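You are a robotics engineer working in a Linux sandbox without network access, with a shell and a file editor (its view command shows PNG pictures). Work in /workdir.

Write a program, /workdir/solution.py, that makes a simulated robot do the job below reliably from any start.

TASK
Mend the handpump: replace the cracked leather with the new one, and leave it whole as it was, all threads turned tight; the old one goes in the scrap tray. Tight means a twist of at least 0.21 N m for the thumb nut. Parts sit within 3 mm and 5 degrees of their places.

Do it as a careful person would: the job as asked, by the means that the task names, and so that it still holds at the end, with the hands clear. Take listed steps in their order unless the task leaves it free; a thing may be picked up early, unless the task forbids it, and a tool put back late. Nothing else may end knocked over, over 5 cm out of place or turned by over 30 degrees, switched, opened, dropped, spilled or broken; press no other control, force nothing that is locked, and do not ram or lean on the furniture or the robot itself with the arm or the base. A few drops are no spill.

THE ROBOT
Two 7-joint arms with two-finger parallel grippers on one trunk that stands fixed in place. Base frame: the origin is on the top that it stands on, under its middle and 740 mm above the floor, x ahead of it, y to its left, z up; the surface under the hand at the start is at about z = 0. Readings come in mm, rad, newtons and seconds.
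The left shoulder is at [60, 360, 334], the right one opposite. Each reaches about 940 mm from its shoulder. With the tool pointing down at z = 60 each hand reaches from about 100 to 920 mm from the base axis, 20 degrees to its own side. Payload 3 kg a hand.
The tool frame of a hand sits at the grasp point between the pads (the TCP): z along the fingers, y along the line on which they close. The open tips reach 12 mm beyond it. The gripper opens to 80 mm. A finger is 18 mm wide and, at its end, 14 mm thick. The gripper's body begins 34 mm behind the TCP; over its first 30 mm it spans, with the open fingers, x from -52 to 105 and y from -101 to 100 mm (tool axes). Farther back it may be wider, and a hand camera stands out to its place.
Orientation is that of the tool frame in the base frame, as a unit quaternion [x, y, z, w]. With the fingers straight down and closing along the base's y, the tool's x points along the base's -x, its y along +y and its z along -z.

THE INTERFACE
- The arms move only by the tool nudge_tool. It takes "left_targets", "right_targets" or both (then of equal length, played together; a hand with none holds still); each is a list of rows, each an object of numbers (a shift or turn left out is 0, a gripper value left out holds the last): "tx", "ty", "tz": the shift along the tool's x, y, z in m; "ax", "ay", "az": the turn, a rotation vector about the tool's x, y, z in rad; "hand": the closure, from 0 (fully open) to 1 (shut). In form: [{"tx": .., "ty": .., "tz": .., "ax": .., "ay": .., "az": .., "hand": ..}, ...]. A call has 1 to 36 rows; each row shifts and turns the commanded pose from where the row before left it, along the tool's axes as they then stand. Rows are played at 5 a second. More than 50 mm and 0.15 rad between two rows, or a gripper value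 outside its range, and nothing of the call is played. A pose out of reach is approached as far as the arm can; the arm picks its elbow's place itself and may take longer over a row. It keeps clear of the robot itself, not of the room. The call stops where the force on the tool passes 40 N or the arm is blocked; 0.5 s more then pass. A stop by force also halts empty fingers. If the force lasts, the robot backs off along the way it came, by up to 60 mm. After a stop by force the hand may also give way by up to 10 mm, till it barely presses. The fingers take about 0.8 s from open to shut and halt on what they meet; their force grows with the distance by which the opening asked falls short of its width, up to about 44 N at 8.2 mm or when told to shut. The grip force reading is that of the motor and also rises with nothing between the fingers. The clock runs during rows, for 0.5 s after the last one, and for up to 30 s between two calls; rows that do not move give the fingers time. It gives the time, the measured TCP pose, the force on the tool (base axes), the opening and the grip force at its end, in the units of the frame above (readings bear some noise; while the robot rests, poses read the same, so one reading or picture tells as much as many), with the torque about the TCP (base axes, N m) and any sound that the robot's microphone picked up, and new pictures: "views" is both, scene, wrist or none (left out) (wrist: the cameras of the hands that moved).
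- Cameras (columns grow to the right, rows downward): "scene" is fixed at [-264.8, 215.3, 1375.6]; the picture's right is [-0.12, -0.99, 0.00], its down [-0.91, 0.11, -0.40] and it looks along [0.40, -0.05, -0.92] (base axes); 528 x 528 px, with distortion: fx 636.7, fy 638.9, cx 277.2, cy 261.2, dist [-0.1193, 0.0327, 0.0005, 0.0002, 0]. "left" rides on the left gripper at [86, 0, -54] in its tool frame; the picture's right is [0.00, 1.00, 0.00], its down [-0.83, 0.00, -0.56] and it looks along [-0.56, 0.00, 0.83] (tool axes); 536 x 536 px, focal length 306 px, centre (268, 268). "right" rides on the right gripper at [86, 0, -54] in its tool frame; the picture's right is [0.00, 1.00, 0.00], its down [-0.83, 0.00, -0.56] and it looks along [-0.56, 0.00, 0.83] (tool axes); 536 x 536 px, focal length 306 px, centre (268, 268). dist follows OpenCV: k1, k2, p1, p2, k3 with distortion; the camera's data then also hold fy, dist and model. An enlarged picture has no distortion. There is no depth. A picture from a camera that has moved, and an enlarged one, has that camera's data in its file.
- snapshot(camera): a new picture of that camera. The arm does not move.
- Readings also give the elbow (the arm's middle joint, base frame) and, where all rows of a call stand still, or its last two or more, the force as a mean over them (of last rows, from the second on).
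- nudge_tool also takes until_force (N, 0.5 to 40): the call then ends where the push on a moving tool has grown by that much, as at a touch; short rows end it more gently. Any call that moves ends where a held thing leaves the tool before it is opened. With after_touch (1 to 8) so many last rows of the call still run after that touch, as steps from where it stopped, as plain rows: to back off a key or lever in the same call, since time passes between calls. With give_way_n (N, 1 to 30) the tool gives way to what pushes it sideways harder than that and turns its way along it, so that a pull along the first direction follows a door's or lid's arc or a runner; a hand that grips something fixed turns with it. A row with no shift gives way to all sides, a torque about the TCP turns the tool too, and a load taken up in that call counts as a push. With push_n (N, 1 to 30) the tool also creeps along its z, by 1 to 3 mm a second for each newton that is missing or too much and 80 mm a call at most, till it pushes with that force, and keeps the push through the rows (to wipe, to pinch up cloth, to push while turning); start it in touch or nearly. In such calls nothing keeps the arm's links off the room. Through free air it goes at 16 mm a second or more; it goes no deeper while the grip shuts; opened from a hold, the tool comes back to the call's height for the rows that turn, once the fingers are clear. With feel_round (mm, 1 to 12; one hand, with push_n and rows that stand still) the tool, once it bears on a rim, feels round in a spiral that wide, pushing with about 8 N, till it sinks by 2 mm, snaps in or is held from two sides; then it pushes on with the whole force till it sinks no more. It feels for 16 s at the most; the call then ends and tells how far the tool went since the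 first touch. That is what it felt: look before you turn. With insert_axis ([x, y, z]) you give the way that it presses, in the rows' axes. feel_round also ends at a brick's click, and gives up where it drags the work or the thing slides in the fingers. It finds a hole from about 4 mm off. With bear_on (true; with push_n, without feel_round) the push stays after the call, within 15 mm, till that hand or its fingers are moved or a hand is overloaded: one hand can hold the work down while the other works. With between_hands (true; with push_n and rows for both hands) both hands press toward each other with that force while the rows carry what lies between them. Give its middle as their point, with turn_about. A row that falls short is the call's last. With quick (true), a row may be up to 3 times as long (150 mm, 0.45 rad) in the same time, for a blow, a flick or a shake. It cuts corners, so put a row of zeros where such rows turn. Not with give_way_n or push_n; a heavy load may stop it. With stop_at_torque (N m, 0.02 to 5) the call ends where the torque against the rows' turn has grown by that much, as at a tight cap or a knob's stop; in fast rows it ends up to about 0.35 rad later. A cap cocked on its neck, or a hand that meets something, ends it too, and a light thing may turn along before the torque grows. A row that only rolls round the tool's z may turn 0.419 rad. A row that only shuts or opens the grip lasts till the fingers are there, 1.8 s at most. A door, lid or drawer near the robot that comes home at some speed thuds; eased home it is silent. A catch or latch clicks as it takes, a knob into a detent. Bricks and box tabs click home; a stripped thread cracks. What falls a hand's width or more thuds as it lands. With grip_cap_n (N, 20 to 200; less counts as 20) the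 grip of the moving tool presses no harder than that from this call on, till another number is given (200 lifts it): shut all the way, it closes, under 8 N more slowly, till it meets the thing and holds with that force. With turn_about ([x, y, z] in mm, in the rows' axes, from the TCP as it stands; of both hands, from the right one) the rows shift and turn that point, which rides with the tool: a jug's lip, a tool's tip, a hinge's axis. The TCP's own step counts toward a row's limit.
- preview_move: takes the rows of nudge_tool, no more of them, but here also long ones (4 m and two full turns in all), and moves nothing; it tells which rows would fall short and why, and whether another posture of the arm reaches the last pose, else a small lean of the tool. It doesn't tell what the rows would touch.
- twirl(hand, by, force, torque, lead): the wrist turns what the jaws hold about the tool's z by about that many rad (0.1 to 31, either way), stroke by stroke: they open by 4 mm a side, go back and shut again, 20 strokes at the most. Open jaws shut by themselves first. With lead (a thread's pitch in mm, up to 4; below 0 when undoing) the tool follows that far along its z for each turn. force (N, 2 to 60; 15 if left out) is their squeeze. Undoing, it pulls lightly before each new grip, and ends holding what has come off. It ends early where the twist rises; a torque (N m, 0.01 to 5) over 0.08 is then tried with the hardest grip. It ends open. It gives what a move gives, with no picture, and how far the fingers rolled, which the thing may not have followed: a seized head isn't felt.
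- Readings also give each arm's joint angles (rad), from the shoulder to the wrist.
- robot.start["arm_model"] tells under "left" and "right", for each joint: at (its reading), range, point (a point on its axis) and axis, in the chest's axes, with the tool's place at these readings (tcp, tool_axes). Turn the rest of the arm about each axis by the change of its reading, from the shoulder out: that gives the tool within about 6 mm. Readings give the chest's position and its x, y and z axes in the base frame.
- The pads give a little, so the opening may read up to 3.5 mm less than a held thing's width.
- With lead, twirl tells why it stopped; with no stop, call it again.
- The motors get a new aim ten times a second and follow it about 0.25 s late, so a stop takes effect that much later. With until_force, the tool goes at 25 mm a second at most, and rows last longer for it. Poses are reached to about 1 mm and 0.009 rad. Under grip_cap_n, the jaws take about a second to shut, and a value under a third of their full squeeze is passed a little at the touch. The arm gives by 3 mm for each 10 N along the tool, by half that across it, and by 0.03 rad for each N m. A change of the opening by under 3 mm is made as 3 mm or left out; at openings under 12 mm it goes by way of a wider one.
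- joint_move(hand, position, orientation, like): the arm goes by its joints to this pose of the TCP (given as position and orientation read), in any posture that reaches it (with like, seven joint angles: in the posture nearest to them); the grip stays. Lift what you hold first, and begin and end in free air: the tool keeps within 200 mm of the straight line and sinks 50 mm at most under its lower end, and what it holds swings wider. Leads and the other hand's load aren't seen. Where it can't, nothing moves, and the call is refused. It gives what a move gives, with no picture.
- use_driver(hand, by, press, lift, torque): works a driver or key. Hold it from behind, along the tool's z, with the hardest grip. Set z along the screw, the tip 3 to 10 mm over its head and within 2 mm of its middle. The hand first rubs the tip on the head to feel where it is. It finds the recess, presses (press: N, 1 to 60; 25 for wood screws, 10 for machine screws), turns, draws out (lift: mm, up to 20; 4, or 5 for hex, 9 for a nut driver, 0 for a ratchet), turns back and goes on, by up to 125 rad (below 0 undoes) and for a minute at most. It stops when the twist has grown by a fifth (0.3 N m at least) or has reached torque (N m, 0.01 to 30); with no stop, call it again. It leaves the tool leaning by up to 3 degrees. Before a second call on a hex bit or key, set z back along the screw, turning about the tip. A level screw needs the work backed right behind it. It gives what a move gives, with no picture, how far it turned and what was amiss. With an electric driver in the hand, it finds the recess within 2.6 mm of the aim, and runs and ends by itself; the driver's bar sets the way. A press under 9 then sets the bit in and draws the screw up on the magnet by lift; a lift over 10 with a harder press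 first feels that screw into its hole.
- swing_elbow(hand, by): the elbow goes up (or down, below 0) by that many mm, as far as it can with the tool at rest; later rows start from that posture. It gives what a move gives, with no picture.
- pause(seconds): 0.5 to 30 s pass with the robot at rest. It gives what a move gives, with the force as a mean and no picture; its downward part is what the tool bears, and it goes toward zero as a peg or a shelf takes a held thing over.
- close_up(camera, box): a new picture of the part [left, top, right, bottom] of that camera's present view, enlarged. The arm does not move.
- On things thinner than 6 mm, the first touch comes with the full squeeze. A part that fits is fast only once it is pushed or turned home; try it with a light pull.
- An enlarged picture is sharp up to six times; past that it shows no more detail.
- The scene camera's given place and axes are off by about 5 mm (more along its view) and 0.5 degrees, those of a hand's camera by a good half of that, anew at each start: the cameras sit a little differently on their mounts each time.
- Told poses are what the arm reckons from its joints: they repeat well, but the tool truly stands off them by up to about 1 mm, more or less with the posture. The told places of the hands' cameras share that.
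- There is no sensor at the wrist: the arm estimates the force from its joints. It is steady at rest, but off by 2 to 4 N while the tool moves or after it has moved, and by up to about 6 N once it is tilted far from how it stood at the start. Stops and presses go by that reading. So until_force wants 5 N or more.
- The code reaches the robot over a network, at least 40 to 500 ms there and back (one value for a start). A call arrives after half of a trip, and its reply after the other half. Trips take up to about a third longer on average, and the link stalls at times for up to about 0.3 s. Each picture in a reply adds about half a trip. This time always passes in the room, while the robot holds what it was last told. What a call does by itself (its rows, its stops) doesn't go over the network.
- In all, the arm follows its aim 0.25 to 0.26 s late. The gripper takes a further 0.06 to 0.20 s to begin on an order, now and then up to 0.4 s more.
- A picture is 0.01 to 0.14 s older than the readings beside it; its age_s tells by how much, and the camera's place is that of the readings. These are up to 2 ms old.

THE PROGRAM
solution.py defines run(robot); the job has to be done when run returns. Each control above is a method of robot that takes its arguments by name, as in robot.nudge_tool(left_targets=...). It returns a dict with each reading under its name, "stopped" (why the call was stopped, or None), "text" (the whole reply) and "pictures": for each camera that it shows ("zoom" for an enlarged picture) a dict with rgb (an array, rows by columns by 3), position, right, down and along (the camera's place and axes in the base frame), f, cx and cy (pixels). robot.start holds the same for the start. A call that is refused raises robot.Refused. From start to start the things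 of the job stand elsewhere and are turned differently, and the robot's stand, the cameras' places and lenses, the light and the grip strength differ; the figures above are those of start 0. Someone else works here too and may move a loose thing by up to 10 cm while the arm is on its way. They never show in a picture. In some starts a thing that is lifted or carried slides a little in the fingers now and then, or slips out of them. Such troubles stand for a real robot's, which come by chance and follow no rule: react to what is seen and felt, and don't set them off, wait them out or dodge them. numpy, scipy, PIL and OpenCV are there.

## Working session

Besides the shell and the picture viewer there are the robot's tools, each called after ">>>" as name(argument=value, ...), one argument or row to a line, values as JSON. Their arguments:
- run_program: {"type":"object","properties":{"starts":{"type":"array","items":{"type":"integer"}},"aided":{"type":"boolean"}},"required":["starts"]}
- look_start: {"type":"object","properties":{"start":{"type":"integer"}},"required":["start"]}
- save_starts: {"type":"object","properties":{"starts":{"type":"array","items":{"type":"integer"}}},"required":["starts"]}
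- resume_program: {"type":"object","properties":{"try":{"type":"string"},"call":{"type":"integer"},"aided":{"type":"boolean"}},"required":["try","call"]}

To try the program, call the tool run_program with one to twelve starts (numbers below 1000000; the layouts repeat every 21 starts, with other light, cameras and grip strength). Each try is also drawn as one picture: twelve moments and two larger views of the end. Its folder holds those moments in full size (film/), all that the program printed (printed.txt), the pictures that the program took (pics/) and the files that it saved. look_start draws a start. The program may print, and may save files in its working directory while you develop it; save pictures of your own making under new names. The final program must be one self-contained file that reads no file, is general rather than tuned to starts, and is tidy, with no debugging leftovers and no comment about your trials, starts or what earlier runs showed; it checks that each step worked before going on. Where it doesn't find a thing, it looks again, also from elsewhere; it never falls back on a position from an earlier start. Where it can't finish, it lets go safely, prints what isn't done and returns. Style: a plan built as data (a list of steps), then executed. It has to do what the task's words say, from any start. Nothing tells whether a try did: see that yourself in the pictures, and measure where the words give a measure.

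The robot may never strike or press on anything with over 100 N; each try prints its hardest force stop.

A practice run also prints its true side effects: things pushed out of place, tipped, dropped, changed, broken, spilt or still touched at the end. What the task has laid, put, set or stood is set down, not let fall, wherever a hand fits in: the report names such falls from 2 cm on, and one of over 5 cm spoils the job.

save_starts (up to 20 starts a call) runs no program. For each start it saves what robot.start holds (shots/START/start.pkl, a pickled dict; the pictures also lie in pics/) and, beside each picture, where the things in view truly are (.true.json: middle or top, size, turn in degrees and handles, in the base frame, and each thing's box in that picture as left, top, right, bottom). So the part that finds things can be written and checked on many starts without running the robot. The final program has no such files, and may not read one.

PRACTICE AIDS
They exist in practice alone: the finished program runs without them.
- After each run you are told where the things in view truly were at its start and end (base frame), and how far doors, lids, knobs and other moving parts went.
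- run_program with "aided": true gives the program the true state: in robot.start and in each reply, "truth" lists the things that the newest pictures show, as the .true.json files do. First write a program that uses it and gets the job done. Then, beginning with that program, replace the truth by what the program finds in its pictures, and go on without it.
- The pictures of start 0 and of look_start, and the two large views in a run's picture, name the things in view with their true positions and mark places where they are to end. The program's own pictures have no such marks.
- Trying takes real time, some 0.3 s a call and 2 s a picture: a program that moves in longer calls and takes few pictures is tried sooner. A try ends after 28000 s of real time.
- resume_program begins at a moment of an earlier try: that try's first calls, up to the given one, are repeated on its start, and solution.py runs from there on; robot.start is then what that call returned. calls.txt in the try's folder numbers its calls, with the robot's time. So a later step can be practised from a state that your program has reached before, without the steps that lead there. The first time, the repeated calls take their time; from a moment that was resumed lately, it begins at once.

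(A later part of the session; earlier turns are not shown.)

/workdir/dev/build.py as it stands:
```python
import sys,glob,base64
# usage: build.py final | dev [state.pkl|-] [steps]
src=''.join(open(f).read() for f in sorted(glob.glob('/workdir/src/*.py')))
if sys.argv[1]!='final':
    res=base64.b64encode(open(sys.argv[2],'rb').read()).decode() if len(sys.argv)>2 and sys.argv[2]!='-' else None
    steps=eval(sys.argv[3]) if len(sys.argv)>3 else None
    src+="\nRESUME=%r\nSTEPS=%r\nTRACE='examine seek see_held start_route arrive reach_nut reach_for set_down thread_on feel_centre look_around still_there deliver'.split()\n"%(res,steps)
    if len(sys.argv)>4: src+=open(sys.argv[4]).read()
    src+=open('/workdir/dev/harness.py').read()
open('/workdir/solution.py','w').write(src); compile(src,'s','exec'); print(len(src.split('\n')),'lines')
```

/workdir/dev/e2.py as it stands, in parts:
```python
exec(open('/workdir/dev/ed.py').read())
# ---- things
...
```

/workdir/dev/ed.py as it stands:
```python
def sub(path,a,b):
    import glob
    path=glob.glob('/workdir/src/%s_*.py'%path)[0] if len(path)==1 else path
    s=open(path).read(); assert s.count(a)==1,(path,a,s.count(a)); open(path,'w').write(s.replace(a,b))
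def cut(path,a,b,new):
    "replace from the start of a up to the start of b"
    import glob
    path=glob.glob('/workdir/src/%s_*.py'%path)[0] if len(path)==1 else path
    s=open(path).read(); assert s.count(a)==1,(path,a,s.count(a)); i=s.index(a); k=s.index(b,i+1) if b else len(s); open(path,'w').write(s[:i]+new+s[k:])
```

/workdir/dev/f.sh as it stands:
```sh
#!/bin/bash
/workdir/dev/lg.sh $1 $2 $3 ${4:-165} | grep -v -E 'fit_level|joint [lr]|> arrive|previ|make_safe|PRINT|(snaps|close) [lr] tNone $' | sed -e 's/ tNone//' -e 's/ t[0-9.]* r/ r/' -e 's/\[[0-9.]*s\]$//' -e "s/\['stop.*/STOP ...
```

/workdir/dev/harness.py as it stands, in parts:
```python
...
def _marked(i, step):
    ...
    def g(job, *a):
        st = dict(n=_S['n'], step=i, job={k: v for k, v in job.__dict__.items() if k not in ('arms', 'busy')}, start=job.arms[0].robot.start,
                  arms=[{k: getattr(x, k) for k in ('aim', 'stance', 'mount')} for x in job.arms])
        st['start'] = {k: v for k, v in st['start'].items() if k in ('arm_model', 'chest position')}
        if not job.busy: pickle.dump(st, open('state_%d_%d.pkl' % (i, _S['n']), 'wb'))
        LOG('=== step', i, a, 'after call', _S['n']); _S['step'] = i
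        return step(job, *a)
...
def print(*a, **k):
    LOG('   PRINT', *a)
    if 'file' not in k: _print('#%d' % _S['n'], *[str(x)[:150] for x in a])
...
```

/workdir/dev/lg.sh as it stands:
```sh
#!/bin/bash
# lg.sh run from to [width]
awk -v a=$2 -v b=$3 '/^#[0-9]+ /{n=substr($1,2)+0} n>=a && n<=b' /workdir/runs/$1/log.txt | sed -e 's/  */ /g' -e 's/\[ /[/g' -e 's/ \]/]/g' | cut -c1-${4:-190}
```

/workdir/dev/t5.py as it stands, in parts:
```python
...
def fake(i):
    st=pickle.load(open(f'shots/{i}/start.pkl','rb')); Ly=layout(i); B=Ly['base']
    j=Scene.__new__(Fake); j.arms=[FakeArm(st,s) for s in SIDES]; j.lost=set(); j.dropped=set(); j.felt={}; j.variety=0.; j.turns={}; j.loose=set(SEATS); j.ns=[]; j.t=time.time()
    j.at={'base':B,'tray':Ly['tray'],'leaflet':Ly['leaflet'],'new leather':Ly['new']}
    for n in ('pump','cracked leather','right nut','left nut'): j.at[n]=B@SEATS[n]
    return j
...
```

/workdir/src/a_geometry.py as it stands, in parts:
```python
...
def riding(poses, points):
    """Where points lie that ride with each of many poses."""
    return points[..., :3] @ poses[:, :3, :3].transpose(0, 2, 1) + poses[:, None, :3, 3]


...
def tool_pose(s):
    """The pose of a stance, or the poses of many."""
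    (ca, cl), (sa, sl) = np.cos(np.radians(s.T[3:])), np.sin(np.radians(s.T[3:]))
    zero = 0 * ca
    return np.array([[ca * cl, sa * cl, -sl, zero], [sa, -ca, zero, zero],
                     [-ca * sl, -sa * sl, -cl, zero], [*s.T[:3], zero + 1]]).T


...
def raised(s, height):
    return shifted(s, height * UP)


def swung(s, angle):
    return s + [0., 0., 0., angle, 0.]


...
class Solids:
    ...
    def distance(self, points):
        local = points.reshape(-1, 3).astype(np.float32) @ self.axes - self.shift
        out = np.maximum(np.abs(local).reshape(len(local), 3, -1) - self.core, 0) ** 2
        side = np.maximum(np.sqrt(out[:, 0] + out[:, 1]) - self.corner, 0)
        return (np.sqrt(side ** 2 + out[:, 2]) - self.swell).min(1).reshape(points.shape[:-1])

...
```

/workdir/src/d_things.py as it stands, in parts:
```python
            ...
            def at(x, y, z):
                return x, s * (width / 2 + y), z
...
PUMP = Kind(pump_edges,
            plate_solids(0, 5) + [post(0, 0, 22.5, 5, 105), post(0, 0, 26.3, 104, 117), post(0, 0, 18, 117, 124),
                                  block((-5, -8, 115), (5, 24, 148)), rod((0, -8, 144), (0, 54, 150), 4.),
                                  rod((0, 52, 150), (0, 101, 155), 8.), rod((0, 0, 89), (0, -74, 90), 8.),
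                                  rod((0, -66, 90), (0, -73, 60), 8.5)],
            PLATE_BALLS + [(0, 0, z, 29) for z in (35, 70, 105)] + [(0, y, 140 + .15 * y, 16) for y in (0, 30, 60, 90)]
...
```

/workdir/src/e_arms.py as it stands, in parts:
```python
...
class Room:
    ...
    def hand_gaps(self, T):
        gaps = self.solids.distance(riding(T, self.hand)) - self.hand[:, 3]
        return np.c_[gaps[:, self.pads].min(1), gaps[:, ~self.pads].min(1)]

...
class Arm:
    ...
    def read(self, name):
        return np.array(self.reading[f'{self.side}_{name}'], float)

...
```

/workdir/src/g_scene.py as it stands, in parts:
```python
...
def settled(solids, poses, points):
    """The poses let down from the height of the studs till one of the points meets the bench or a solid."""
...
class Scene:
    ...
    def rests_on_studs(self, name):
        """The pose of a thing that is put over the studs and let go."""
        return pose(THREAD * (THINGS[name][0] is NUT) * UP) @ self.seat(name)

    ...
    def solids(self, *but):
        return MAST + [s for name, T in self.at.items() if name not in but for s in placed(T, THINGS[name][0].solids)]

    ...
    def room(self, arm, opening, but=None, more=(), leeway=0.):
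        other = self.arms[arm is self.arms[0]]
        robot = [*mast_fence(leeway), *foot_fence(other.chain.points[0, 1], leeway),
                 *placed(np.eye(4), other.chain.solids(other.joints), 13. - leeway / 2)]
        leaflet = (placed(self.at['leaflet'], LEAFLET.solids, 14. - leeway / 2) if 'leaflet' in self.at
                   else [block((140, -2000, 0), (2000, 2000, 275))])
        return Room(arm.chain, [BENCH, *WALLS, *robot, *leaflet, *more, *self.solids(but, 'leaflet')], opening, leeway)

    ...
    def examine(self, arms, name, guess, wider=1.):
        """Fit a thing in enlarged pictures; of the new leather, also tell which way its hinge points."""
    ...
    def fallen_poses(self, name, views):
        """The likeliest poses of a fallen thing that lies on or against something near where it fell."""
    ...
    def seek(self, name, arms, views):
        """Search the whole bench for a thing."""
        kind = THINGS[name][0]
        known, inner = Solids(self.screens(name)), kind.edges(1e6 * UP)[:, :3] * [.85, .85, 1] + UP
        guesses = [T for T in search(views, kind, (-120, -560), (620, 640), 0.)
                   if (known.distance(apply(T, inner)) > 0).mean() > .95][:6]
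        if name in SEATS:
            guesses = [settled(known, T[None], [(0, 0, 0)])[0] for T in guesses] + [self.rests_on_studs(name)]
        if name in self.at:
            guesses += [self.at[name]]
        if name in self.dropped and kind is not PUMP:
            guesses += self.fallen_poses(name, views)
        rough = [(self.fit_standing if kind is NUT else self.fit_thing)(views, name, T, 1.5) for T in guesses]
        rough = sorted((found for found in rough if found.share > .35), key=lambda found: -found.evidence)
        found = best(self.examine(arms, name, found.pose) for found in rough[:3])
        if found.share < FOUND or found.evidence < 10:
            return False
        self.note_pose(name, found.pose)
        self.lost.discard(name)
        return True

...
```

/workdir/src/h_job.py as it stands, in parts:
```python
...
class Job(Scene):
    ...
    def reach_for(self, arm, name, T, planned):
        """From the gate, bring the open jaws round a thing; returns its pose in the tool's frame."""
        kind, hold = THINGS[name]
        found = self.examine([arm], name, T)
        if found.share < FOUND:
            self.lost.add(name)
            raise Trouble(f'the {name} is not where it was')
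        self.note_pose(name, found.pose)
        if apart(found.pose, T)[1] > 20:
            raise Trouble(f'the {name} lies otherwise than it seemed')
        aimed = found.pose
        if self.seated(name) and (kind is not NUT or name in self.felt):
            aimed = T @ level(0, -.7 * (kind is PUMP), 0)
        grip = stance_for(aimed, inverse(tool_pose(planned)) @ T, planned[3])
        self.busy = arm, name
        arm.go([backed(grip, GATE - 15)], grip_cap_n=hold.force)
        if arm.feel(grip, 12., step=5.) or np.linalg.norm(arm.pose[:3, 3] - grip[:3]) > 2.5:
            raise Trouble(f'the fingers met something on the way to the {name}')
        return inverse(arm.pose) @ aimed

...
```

>>> run_program(
  starts=[4,16],
  aided=true,
)

```text
start 4: the program ran to its end; ended at 309 s after 133 calls; force stops 0; side effects: none; picture: runs/025_start4/film.png
truly, at the start (base frame, mm): new leather middle [255.0, -247.0, 11.0], turned -87.0 degrees; brass pump middle [197.0, 30.0, 156.0], turned -90.0 degrees; thumb nut middle [186.0, 92.0, 89.0], turned -90.0 degrees; thumb nut middle [186.0, -32.0, 89.0], turned -90.0 degrees; scrap top [360.0, 238.0, 4.0], turned -86.0 degrees; pump leaflet middle [475.0, -181.0, 133.0], turned -88.0 degrees; scrap tray middle [360.0, 238.0, 16.0], turned -86.0 degrees
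truly, at the end (base frame, mm): new leather middle [255.0, -247.0, 11.0], turned -87.0 degrees; brass pump middle [197.0, 30.0, 156.0], turned -90.0 degrees; thumb nut middle [186.0, 92.0, 89.0], turned -90.0 degrees; thumb nut middle [119.0, -150.0, 11.0], turned 112.0 degrees; cracked leather middle [186.0, 30.0, 81.0], turned -90.0 degrees; scrap top [360.0, 238.0, 4.0], turned -86.0 degrees; pump leaflet middle [475.0, -181.0, 133.0], turned -88.0 degrees
y", line 1708, in run
    if not job.perform(step):
           ~~~~~~~~~~~^^^^^^
  File "solution.py", line 1679, in perform
    step.action(self, *step.things)
    ~~~~~~~~~~~^^^^^^^^^^^^^^^^^^^^
  File "solution.py", line 1805, in g
    if not job.busy: pickle.dump(st, open('state_%d_%d.pkl' % (i, _S['n']), 'wb'))
                     ~~~~~~~~~~~^^^^^^^^^^^^^^^^^^^^^^^^^^^^^^^^^^^^^^^^^^^^^^^^^^
_pickle.PicklingError: Can't pickle <class '<run_path>.End'>: import of module '<run_path>' failed

start 16: the program ran to its end; ended at 317 s after 132 calls; force stops 0; side effects: none; picture: runs/025_start16/film.png
truly, at the start (base frame, mm): new leather middle [78.0, -171.0, 11.0], turned -126.0 degrees; brass pump middle [147.0, 80.0, 156.0], turned -90.0 degrees; thumb nut middle [136.0, 142.0, 89.0], turned -90.0 degrees; thumb nut middle [136.0, 18.0, 89.0], turned -90.0 degrees; cracked leather middle [136.0, 80.0, 81.0], turned -90.0 degrees; scrap top [308.0, 334.0, 4.0], turned -120.0 degrees; pump leaflet middle [414.0, -194.0, 133.0], turned -107.0 degrees; scrap tray middle [308.0, 334.0, 16.0], turned -120.0 degrees
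truly, at the end (base frame, mm): new leather middle [78.0, -171.0, 11.0], turned -126.0 degrees; brass pump middle [147.0, 80.0, 156.0], turned -90.0 degrees; thumb nut middle [136.0, 142.0, 89.0], turned -90.0 degrees; thumb nut middle [270.0, 31.0, 11.0], turned -57.0 degrees; cracked leather middle [136.0, 80.0, 81.0], turned -90.0 degrees; scrap top [308.0, 334.0, 4.0], turned -120.0 degrees; pump leaflet middle [414.0, -194.0, 133.0], turned -107.0 degrees
y", line 1708, in run
    if not job.perform(step):
           ~~~~~~~~~~~^^^^^^
  File "solution.py", line 1679, in perform
    step.action(self, *step.things)
    ~~~~~~~~~~~^^^^^^^^^^^^^^^^^^^^
  File "solution.py", line 1805, in g
    if not job.busy: pickle.dump(st, open('state_%d_%d.pkl' % (i, _S['n']), 'wb'))
                     ~~~~~~~~~~~^^^^^^^^^^^^^^^^^^^^^^^^^^^^^^^^^^^^^^^^^^^^^^^^^^
_pickle.PicklingError: Can't pickle <class '<run_path>.End'>: import of module '<run_path>' failed
```

```bash
cd /workdir && python3 - <<'E'
exec(open('dev/ed.py').read())
sub('/workdir/dev/harness.py',"not in ('arms', 'busy')","not in ('arms', 'busy', 'ends')")
E
dev/lg.sh 025_start16 0 42 170 | grep -v -E '(snaps|close) [lr] tNone $' | cut -c1-200 | head -70; echo ...; dev/f.sh 025_start16 84 140
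```

```text
#1 joint l t2.1 r0 [297.9 302.2 472.8 179.9 -30.5] F[1. 1.6 0.7] Tz0.03 w80.0 g0 
#2 joint r t4.3 r0 [439.2 -194. 386.2 -177.75 -9.39] F[1.1 0.1 -1.5] Tz-0.05 w80.0 g0 
#3 joint r t5.9 r0 [350.3 -250.1 424.5 -172.85 -28.77] F[-1.2 2.4 -1.5] Tz-0.22 w80.0 g0 
#4 joint r t7.1 r0 [298.2 -300.5 472.8 179.62 -30.88] F[-1. 2.8 -1.8] Tz-0.14 w80.0 g0 
#5 snaps l tNone new lea[78 -171 11] y-126 t0 brass p[147 80 156] y-90 t0 thumb n[136 142 89] y-90 t0 thumb n[136 18 89] y-90 t0 cracked[136 80 81] y-90 t0 pump le[414 -1
=== step 0 ('tray', 'new leather', 'leaflet') after call 6
#7 nudge l t8.7 r2 [297.8 302.1 473. 179.95 -30.64] e[0.13 0.15 0.08] lag-0.15 F[0.5 1.7 0.1] Tz0.03 w80.0 g0 
 fit calibrate 1 (297.5 303.0 475.8 y170.2 t145.7) share 0.99 n 95 moved [1.72 -0.05 -2.36]
#9 nudge r t10.9 r2 [297.8 -301.6 472.7 179.67 -31.12] e[0.13 0.08 -0.22] lag-0.09 F[-1. 3.1 -2.1] Tz-0.15 w80.0 g0 
 fit calibrate 1 (297.3 -302.4 479.9 y-170.0 t145.2) share 0.99 n 95 moved [3.92 1.51 -5.88]
 > examine . handpump (134.6 79.9 0.0 y-90.7 t0.0) -> (134.6 79.7 0.0 y-90.4 t0.0) share 0.82 n 493 [0.8s]
 > seek handpump . . -> True [4.5s]
 > examine . handpump (134.6 79.7 0.0 y-90.4 t0.0) -> (134.6 79.7 0.0 y-90.4 t0.0) share 0.83 n 500 [0.8s]
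 > examine . handpump (134.6 79.7 0.0 y89.6 t0.0) -> (134.7 80.1 0.0 y89.6 t0.0) share 0.76 n 423 [0.7s]
 > examine . tray (310.8 334.7 -0.0 y59.4 t0.0) -> (308.3 334.0 -0.0 y59.5 t0.0) share 1.00 n 62 [0.2s]
 > examine . tray (370.9 347.3 -0.0 y149.5 t0.0) -> (371.7 348.8 0.0 y149.7 t0.0) share 0.37 n 23 [0.2s]
 > examine . tray (291.1 394.1 -0.0 y149.8 t0.0) -> (290.9 396.0 0.0 y149.9 t0.0) share 0.39 n 23 [0.2s]
 > seek tray . . -> True [3.0s]
 > examine . new leather (78.3 -170.6 -0.0 y53.8 t0.0) -> (78.2 -170.7 -0.0 y-126.3 t0.0) share 0.93 n 190 [0.3s]
 > examine . new leather (134.6 81.4 70.0 y-91.1 t0.0) -> (133.9 78.2 70.0 y-90.1 t0.0) share 0.90 n 76 [0.2s]
 > examine . new leather (142.7 -558.9 0.0 y167.1 t0.0) -> (138.1 -558.4 0.0 y-8.4 t0.0) share 0.21 n 11 [0.1s]
 > seek new leather . . -> True [2.7s]
 > examine . leaflet (414.6 -194.7 0.0 y-106.4 t0.0) -> (414.5 -194.6 0.0 y-106.5 t0.0) share 0.77 n 194 [0.3s]
 > examine . leaflet (521.3 -234.5 -0.0 y-25.2 t0.0) -> (521.7 -234.3 -0.0 y-25.1 t0.0) share 0.48 n 12 [0.2s]
 > examine . leaflet (389.6 -275.9 0.0 y-106.8 t0.0) -> (389.5 -276.2 0.0 y-106.8 t0.0) share 0.38 n 44 [0.3s]
 > seek leaflet . . -> True [5.2s]
 > examine . tray (308.3 334.0 -0.0 y59.5 t0.0) -> (308.2 334.0 -0.0 y59.5 t0.0) share 1.00 n 62 [0.2s]
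 > still_there tray . -> True [0.3s]
 > still_there new leather . -> True [0.1s]
 > still_there leaflet . -> True [0.2s]
=== step 1 ('right nut',) after call 41
#42 joint r t37.0 r0 [350.6 -249.2 640.1 -165.8 -7.25] F[-1. 0.8 -4.] Tz-0.06 w80.0 g0 
...
#84 nudge l r6 [141.7 -11.4 166.9 -78.33 25.05] e[0.36 -0.16 -0.54] lag0.10 F[-0.3 -0.3 0.1] Tz0.02 w40.0 g0 
#90 snaps l thumb n[136 18 97] y-86 t0 
 > examine . right nut (135.4 17.8 86.5 y-90.4 t0.0) -> (135.0 18.8 86.5 y-90.4 t0.0) share 0.87 n 88 
 > still_there right nut . -> True 
 > examine . tray (308.2 334.0 -0.0 y59.5 t0.0) -> (309.1 333.9 -0.0 y59.7 t0.0) share 0.76 n 94 
 > still_there tray . -> True 
 > still_there new leather . -> True 
 > still_there leaflet . -> True 
=== step 2 () after call 95
 > examine . base (135.8 79.8 0.0 y-90.4 t0.0) 2.0 -> (136.5 78.9 0.0 y-90.0 t0.0) share 0.95 n 74 
 > examine . base (135.8 79.8 0.0 y-90.4 t0.0) 2.0 -> (134.7 82.3 0.0 y-89.9 t0.0) share 0.82 n 68 
 > examine . tray (309.1 333.9 -0.0 y59.7 t0.0) -> (308.7 334.5 -0.0 y59.7 t0.0) share 0.76 n 94 
 > still_there tray . -> True 
 > still_there new leather . -> True 
 > still_there leaflet . -> True 
=== step 3 ('right nut',) after call 101
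#105 nudge l r1 [299.7 360.6 681.6 -179.88 -4.01] e[0.08 0.46 0.23] lag0.13 F[0.6 -0.4 0.3] Tz-0.12 w40.0 g0 
 > start_route right nut (135.4 17.8 86.5 y-90.4 t0.0) . -> left 
 > examine . right nut (135.4 17.8 86.5 y-90.4 t0.0) -> (134.9 18.9 86.5 y-90.4 t0.0) share 0.84 n 62 
#111 nudge l r1 [134.3 -5.6 153.5 -90.34 24.91] e[-0.88 -0.12 -0.34] lag0.08 F[-0.9 -1.1 1.] Tz0.05 w40.0 g0 
#112 nudge l r11 [135.8 17.6 104.2 -90.34 24.91] e[0.45 -0.16 0.21] lag0.08 F[0.5 -0.6 1.4] Tz0.06 w40.0 g0 
 > reach_for left right nut (135.4 17.8 86.5 y-90.4 t0.0) [135.35 17.76 103.99 -90.43 25.] -> (7.3 0.3 16.1 y0.1 t155.1) 
#113 nudge l r2 [135.7 17.6 104.3 -90.34 24.91] e[0.35 -0.16 0.31] lag0.08 F[0.6 -0.7 1.5] Tz0.06 w26.1 g48 
#114 nudge l r6 [135.4 17.6 120.4 -90.34 24.91] e[0.05 -0.2 0.39] lag0.08 F[0. -0.8 -0.1] Tz-0.10 w26.1 g48 
#115 nudge l r1 [135.4 17.5 120.3 -90.34 24.91] e[0.05 -0.3 0.29] lag0.08 F[0. -0.7 -0.1] Tz-0.10 w26.1 g48 
#116 nudge l r14 [269.8 30. 49.9 -59.98 24.74] e[-0.21 0.02 -0.55] lag0.02 F[0.2 0.1 0.7] Tz0.16 w26.1 g48 
#117 close l thumb n[270 31 43] y-57 t0 
 fit see_held 1 (269.2 30.9 50.3 y-60.0 t0.0) share 0.60 n 33 moved [-1.07 -0.07 0.43]
 > see_held left right nut (7.3 0.3 16.1 y0.1 t155.1) . -> (7.2 -0.4 15.1 y0.1 t155.1) abs (270.2 30.0 33.2 y-60.1 t0.5) 
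#118 nudge l r1 [270. 30.2 50.1 -59.95 24.78] e[0.4 0.32 0.36] lag-0.03 F[0.2 0. 0.7] Tz0.15 w26.1 g48 
#119 nudge l r21 [269.7 29.7 17.7 -59.95 24.78] e[0.13 -0.23 8.95] lag-0.03 F[-0.1 -0.1 1.2] Tz0.19 w26.1 g48 STOP
 > set_down left right nut End[270. 30. 17.5 -60. 24.99] -> None 
 > deliver left right nut End[135.35 17.76 103.99 -90.43 25.] End[270. 30. 17.5 -60. 24.99] -> None 
#120 nudge l r2 [269.7 29.7 17.7 -59.95 24.78] e[0.09 -0.23 0.] lag-0.03 F[0. 0.1 0.8] Tz0.19 w40.0 g0 
#121 nudge l r6 [284.3 4.3 81.5 -59.95 24.78] e[-0.09 -0.13 0.31] lag-0.03 F[0.3 -1.5 -0.7] Tz-0.17 w40.0 g0 
#127 snaps l thumb n[270 31 11] y-57 t0 
 > examine . right nut (270.1 29.7 0.0 y-60.0 t0.0) -> (270.8 27.0 -0.0 y-60.0 t0.0) share 0.93 n 132 
 > still_there right nut . -> True 
 > examine . tray (308.7 334.5 -0.0 y59.7 t0.0) -> (308.3 334.6 0.0 y59.5 t0.0) share 1.00 n 62 
 > still_there tray . -> True 
 > still_there new leather . -> True 
 > still_there leaflet . -> True 
Traceback (most recent call last):
 File "solution.py", line 1833, in run
 _run(spy)
 ~~~~^^^^^
 File "solution.py", line 1708, in run
 if not job.perform(step):
 ~~~~~~~~~~~^^^^^^
 File "solution.py", line 1679, in perform
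 step.action(self, *step.things)
 ~~~~~~~~~~~^^^^^^^^^^^^^^^^^^^^
 File "solution.py", line 1805, in g
 if not job.busy: pickle.dump(st, open('state_%d_%d.pkl' % (i, _S['n']), 'wb'))
 ~~~~~~~~~~~^^^^^^^^^^^^^^^^^^^^^^^^^^^^^^^^^^^^^^^^^^^^^^^^^^
_pickle.PicklingError: Can't pickle <class '<run_path>.End'>: import of module '<run_path>' failed
```

```bash
cd /workdir && python3 - <<'E'
exec(open('dev/ed.py').read())
sub('g',"""            guesses = [settled(known, T[None], [(0, 0, 0)])[0] for T in guesses] + [self.rests_on_studs(name)]
        if name in self.at:
            guesses += [self.at[name]]
        if name in self.dropped and kind is not PUMP:
            guesses += self.fallen_poses(name, views)
""","""            guesses = [settled(known, T[None], [(0, 0, 0)])[0] for T in guesses]
        if name in self.at:
            guesses += [self.at[name]]
        if name in self.dropped:
            guesses += [self.rests_on_studs(name)] + ([] if kind is PUMP else self.fallen_poses(name, views))
""")
sub('h',"found = self.examine([arm], name, T)\n","found = self.examine([arm], name, T, 1.4)\n")
E
python3 dev/build.py dev
```

```text
1836 lines
```

>>> run_program(
  starts=[0,1,3,5,6,9,14,15,16,17,19,20],
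  aided=true,
)

```text
start 0: the program ran to its end; ended at 1734 s after 666 calls; force stops 0; side effects: none; picture: runs/026_start0/film.png
truly, at the start (base frame, mm): new leather middle [138.0, -95.0, 11.0], turned 149.0 degrees; brass pump middle [197.0, 80.0, 156.0], turned -90.0 degrees; thumb nut middle [186.0, 142.0, 89.0], turned -90.0 degrees; thumb nut middle [186.0, 18.0, 89.0], turned -90.0 degrees; cracked leather middle [186.0, 80.0, 81.0], turned -90.0 degrees; scrap top [272.0, 355.0, 4.0], turned -116.0 degrees; pump leaflet middle [488.0, -112.0, 133.0], turned -85.0 degrees; scrap tray middle [272.0, 355.0, 16.0], turned -116.0 degrees
truly, at the end (base frame, mm): new leather middle [186.0, 80.0, 81.0], turned -89.0 degrees; brass pump middle [197.0, 79.0, 156.0], turned -90.0 degrees; thumb nut middle [186.0, 142.0, 89.0], turned -104.0 degrees; thumb nut middle [186.0, 18.0, 89.0], turned -127.0 degrees; cracked leather middle [271.0, 352.0, 15.0], turned 65.0 degrees; scrap top [272.0, 355.0, 4.0], turned -116.0 degrees
#246 the right arm does not get there
#666 Done. Twist in N m: left nut 0.35, right nut 0.56

start 1: the program ran to its end; ended at 2384 s after 949 calls; force stops 0; side effects: none; picture: runs/026_start1/film.png
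truly, at the start (base frame, mm): new leather middle [120.0, -231.0, 11.0], turned -6.0 degrees; brass pump middle [197.0, -70.0, 156.0], turned -90.0 degrees; thumb nut middle [186.0, -8.0, 89.0], turned -90.0 degrees; thumb nut middle [186.0, -132.0, 89.0], turned -90.0 degrees; cracked leather middle [186.0, -70.0, 81.0], turned -90.0 degrees; scrap top [185.0, 143.0, 4.0], turned -94.0 degrees; pump leaflet middle [518.0, -236.0, 133.0], turned -86.0 degrees
truly, at the end (base frame, mm): new leather middle [186.0, -69.0, 81.0], turned -91.0 degrees; brass pump middle [197.0, -71.0, 156.0], turned -90.0 degrees; thumb nut middle [186.0, -8.0, 89.0], turned -100.0 degrees; thumb nut middle [186.0, -132.0, 89.0], turned -65.0 degrees; cracked leather middle [185.0, 142.0, 15.0], turned -94.0 degrees; scrap top [185.0, 143.0, 4.0], turned -94.0 degrees; pump leaflet middle [518.0, -236.0, 133.0], turned -86.0 degrees
#378 lay the new leather on the base: neither arm has a way to carry the new leather
#487 lay the new leather on the base: neither arm has a way to carry the new leather
#949 Done. Twist in N m: left nut 0.35, right nut 0.35

start 3: the program ran to its end; ended at 1443 s after 614 calls; force stops 0; side effects: none; picture: runs/026_start3/film.png
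truly, at the start (base frame, mm): new leather middle [90.0, -187.0, 11.0], turned 150.0 degrees; brass pump middle [197.0, 30.0, 156.0], turned -90.0 degrees; thumb nut middle [186.0, 92.0, 89.0], turned -90.0 degrees; thumb nut middle [186.0, -32.0, 89.0], turned -90.0 degrees; cracked leather middle [186.0, 30.0, 81.0], turned -90.0 degrees; scrap top [331.0, 333.0, 4.0], turned -59.0 degrees; pump leaflet middle [500.0, -216.0, 133.0], turned -80.0 degrees; scrap tray middle [331.0, 333.0, 16.0], turned -59.0 degrees
truly, at the end (base frame, mm): new leather middle [186.0, 29.0, 81.0], turned -91.0 degrees; brass pump middle [197.0, 30.0, 156.0], turned -91.0 degrees; thumb nut middle [186.0, 92.0, 89.0], turned -116.0 degrees; thumb nut middle [186.0, -32.0, 89.0], turned -46.0 degrees; cracked leather middle [334.0, 332.0, 15.0], turned -60.0 degrees; scrap top [331.0, 333.0, 4.0], turned -59.0 degrees; pump leaflet middle [500.0, -216.0, 133.0], turned -80.0 degrees
#192 lay the left nut aside: the right arm stopped: stopped in row 13 (right hand): the held thing left the tool; the commanded pose is now the measured on
#614 Done. Twist in N m: left nut 0.55, right nut 0.43

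start 5: the program ran to its end; ended at 1939 s after 730 calls; force stops 2, the hardest at 40 N; side effects: none; picture: runs/026_start5/film.png
truly, at the start (base frame, mm): new leather middle [-2.0, -198.0, 11.0], turned -107.0 degrees; brass pump middle [147.0, -20.0, 156.0], turned -90.0 degrees; thumb nut middle [136.0, 42.0, 89.0], turned -90.0 degrees; thumb nut middle [136.0, -82.0, 89.0], turned -90.0 degrees; cracked leather middle [136.0, -20.0, 81.0], turned -90.0 degrees; pump leaflet middle [427.0, -310.0, 133.0], turned -81.0 degrees
truly, at the end (base frame, mm): new leather middle [136.0, -19.0, 81.0], turned -91.0 degrees; brass pump middle [147.0, -20.0, 156.0], turned -90.0 degrees; thumb nut middle [136.0, 42.0, 89.0], turned -28.0 degrees; thumb nut middle [136.0, -82.0, 89.0], turned -111.0 degrees; cracked leather middle [318.0, 151.0, 15.0], turned -114.0 degrees; scrap top [316.0, 150.0, 4.0], turned -114.0 degrees; pump leaflet middle [427.0, -310.0, 133.0], turned -81.0 degrees
#155 undo the left nut: the right arm stopped: stopped in row 15 (right hand): the force on the tool passed its limit at 40 N (the readings are from after 
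#555 put the right nut on: the right nut is not where it was
#730 Done. Twist in N m: left nut 0.40, right nut 0.41

start 6: the program ran to its end; ended at 1706 s after 731 calls; force stops 0; side effects: none; picture: runs/026_start6/film.png
truly, at the start (base frame, mm): new leather middle [75.0, -217.0, 11.0], turned -32.0 degrees; brass pump middle [147.0, -20.0, 156.0], turned -90.0 degrees; thumb nut middle [136.0, 42.0, 89.0], turned -90.0 degrees; thumb nut middle [136.0, -82.0, 89.0], turned -90.0 degrees; cracked leather middle [136.0, -20.0, 81.0], turned -90.0 degrees; scrap top [237.0, 291.0, 4.0], turned -118.0 degrees; pump leaflet middle [398.0, -177.0, 133.0], turned -98.0 degrees
truly, at the end (base frame, mm): new leather middle [136.0, -19.0, 81.0], turned -90.0 degrees; brass pump middle [148.0, -20.0, 156.0], turned -90.0 degrees; thumb nut middle [136.0, 42.0, 89.0], turned -107.0 degrees; thumb nut middle [136.0, -82.0, 89.0], turned -110.0 degrees; cracked leather middle [240.0, 293.0, 15.0], turned -142.0 degrees; scrap top [237.0, 291.0, 4.0], turned -118.0 degrees; pump leaflet middle [398.0, -177.0, 133.0], turned -98.0 degrees
#731 Done. Twist in N m: left nut 0.37, right nut 0.42

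start 9: the program ran to its end; ended at 1612 s after 622 calls; force stops 0; side effects: none; picture: runs/026_start9/film.png
truly, at the start (base frame, mm): new leather middle [111.0, -164.0, 11.0], turned 61.0 degrees; brass pump middle [197.0, 30.0, 156.0], turned -90.0 degrees; thumb nut middle [186.0, 92.0, 89.0], turned -90.0 degrees; thumb nut middle [186.0, -32.0, 89.0], turned -90.0 degrees; scrap top [289.0, 223.0, 4.0], turned -69.0 degrees; pump leaflet middle [369.0, -321.0, 133.0], turned -102.0 degrees
truly, at the end (base frame, mm): new leather middle [186.0, 29.0, 81.0], turned -91.0 degrees; brass pump middle [197.0, 31.0, 156.0], turned -90.0 degrees; thumb nut middle [186.0, 92.0, 89.0], turned -114.0 degrees; thumb nut middle [186.0, -32.0, 89.0], turned -56.0 degrees; cracked leather middle [288.0, 225.0, 15.0], turned -74.0 degrees; scrap top [289.0, 223.0, 4.0], turned -69.0 degrees; pump leaflet middle [369.0, -321.0, 133.0], turned -102.0 degrees
#622 Done. Twist in N m: left nut 0.50, right nut 0.38

start 14: the program ran to its end; ended at 1523 s after 686 calls; force stops 0; side effects: none; picture: runs/026_start14/film.png
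truly, at the start (base frame, mm): new leather middle [116.0, -194.0, 11.0], turned 147.0 degrees; brass pump middle [197.0, 30.0, 156.0], turned -90.0 degrees; thumb nut middle [186.0, 92.0, 89.0], turned -90.0 degrees; thumb nut middle [186.0, -32.0, 89.0], turned -90.0 degrees; cracked leather middle [186.0, 30.0, 81.0], turned -90.0 degrees; scrap top [339.0, 215.0, 4.0], turned -125.0 degrees; scrap tray middle [339.0, 215.0, 16.0], turned -125.0 degrees; pump leaflet middle [404.0, -298.0, 133.0], turned -87.0 degrees
truly, at the end (base frame, mm): new leather middle [187.0, 29.0, 81.0], turned -90.0 degrees; brass pump middle [197.0, 31.0, 156.0], turned -90.0 degrees; thumb nut middle [186.0, 92.0, 89.0], turned -110.0 degrees; thumb nut middle [186.0, -32.0, 89.0], turned -121.0 degrees; cracked leather middle [339.0, 218.0, 15.0], turned -125.0 degrees; scrap top [339.0, 215.0, 4.0], turned -125.0 degrees; pump leaflet middle [404.0, -298.0, 133.0], turned -87.0 degrees
#686 Done. Twist in N m: left nut 0.64, right nut 0.45

start 15: the program ran to its end; ended at 1660 s after 743 calls; force stops 0; side effects: none; picture: runs/026_start15/film.png
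truly, at the start (base frame, mm): new leather middle [170.0, -113.0, 11.0], turned -43.0 degrees; brass pump middle [147.0, 80.0, 156.0], turned -90.0 degrees; thumb nut middle [136.0, 142.0, 89.0], turned -90.0 degrees; thumb nut middle [136.0, 18.0, 89.0], turned -90.0 degrees; cracked leather middle [136.0, 80.0, 81.0], turned -90.0 degrees; scrap top [241.0, 350.0, 4.0], turned -75.0 degrees; pump leaflet middle [446.0, -100.0, 133.0], turned -91.0 degrees; scrap tray middle [241.0, 350.0, 16.0], turned -75.0 degrees
truly, at the end (base frame, mm): new leather middle [137.0, 79.0, 81.0], turned -90.0 degrees; brass pump middle [147.0, 80.0, 156.0], turned -90.0 degrees; thumb nut middle [136.0, 142.0, 89.0], turned -99.0 degrees; thumb nut middle [136.0, 18.0, 89.0], turned -117.0 degrees; cracked leather middle [245.0, 350.0, 15.0], turned -74.0 degrees; scrap top [241.0, 350.0, 4.0], turned -75.0 degrees
#743 Done. Twist in N m: left nut 0.41, right nut 0.37

start 16: the program ran to its end; ended at 1762 s after 769 calls; force stops 0; side effects: none; picture: runs/026_start16/film.png
truly, at the start (base frame, mm): new leather middle [78.0, -171.0, 11.0], turned -126.0 degrees; brass pump middle [147.0, 80.0, 156.0], turned -90.0 degrees; thumb nut middle [136.0, 142.0, 89.0], turned -90.0 degrees; thumb nut middle [136.0, 18.0, 89.0], turned -90.0 degrees; cracked leather middle [136.0, 80.0, 81.0], turned -90.0 degrees; scrap top [308.0, 334.0, 4.0], turned -120.0 degrees; pump leaflet middle [414.0, -194.0, 133.0], turned -107.0 degrees; scrap tray middle [308.0, 334.0, 16.0], turned -120.0 degrees
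truly, at the end (base frame, mm): new leather middle [136.0, 81.0, 81.0], turned -90.0 degrees; brass pump middle [147.0, 81.0, 156.0], turned -90.0 degrees; thumb nut middle [136.0, 142.0, 89.0], turned -118.0 degrees; thumb nut middle [136.0, 18.0, 89.0], turned -52.0 degrees; cracked leather middle [310.0, 334.0, 15.0], turned -115.0 degrees; scrap top [308.0, 334.0, 4.0], turned -120.0 degrees; pump leaflet middle [414.0, -194.0, 133.0], turned -107.0 degrees
#769 Done. Twist in N m: left nut 0.33, right nut 0.38

start 17: the program ran to its end; ended at 1559 s after 662 calls; force stops 0; side effects: none; picture: runs/026_start17/film.png
truly, at the start (base frame, mm): new leather middle [7.0, -177.0, 11.0], turned -53.0 degrees; brass pump middle [147.0, -20.0, 156.0], turned -90.0 degrees; thumb nut middle [136.0, 42.0, 89.0], turned -90.0 degrees; thumb nut middle [136.0, -82.0, 89.0], turned -90.0 degrees; scrap top [278.0, 275.0, 4.0], turned -79.0 degrees; pump leaflet middle [387.0, -370.0, 133.0], turned -99.0 degrees; scrap tray middle [278.0, 275.0, 16.0], turned -79.0 degrees
truly, at the end (base frame, mm): new leather middle [136.0, -19.0, 81.0], turned -90.0 degrees; brass pump middle [147.0, -21.0, 156.0], turned -90.0 degrees; thumb nut middle [136.0, 42.0, 89.0], turned -112.0 degrees; thumb nut middle [136.0, -82.0, 89.0], turned -86.0 degrees; cracked leather middle [277.0, 277.0, 15.0], turned -90.0 degrees; scrap top [278.0, 275.0, 4.0], turned -79.0 degrees; pump leaflet middle [387.0, -370.0, 133.0], turned -99.0 degrees
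#662 Done. Twist in N m: left nut 0.44, right nut 0.34

start 19: the program ran to its end; ended at 1820 s after 708 calls; force stops 0; side effects: none; picture: runs/026_start19/film.png
truly, at the start (base frame, mm): new leather middle [226.0, -304.0, 11.0], turned 153.0 degrees; brass pump middle [197.0, -70.0, 156.0], turned -90.0 degrees; thumb nut middle [186.0, -8.0, 89.0], turned -90.0 degrees; thumb nut middle [186.0, -132.0, 89.0], turned -90.0 degrees; cracked leather middle [186.0, -70.0, 81.0], turned -90.0 degrees; pump leaflet middle [499.0, -307.0, 133.0], turned -98.0 degrees
truly, at the end (base frame, mm): new leather middle [186.0, -70.0, 81.0], turned -90.0 degrees; brass pump middle [197.0, -70.0, 156.0], turned -90.0 degrees; thumb nut middle [186.0, -8.0, 89.0], turned -102.0 degrees; thumb nut middle [186.0, -132.0, 89.0], turned 170.0 degrees; cracked leather middle [229.0, 205.0, 15.0], turned -56.0 degrees; scrap top [228.0, 203.0, 4.0], turned -57.0 degrees; pump leaflet middle [499.0, -307.0, 133.0], turned -98.0 degrees
#130 the left arm does not get there
#413 put the left nut on: the left nut is not where it was
#708 Done. Twist in N m: left nut 0.38, right nut 0.46

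start 20: the program ran to its end; ended at 1531 s after 648 calls; force stops 0; side effects: none; picture: runs/026_start20/film.png
truly, at the start (base frame, mm): new leather middle [89.0, -156.0, 11.0], turned 143.0 degrees; brass pump middle [197.0, 30.0, 156.0], turned -90.0 degrees; thumb nut middle [186.0, 92.0, 89.0], turned -90.0 degrees; thumb nut middle [186.0, -32.0, 89.0], turned -90.0 degrees; cracked leather middle [186.0, 30.0, 81.0], turned -90.0 degrees; scrap top [290.0, 234.0, 4.0], turned -62.0 degrees; pump leaflet middle [465.0, -239.0, 133.0], turned -98.0 degrees; scrap tray middle [290.0, 234.0, 16.0], turned -62.0 degrees
truly, at the end (base frame, mm): new leather middle [186.0, 31.0, 81.0], turned -90.0 degrees; brass pump middle [196.0, 30.0, 156.0], turned -90.0 degrees; thumb nut middle [186.0, 92.0, 89.0], turned -115.0 degrees; thumb nut middle [186.0, -32.0, 89.0], turned -151.0 degrees; cracked leather middle [296.0, 234.0, 15.0], turned -63.0 degrees; scrap top [290.0, 234.0, 4.0], turned -62.0 degrees; pump leaflet middle [465.0, -239.0, 133.0], turned -98.0 degrees
#648 Done. Twist in N m: left nut 0.52, right nut 0.49
```

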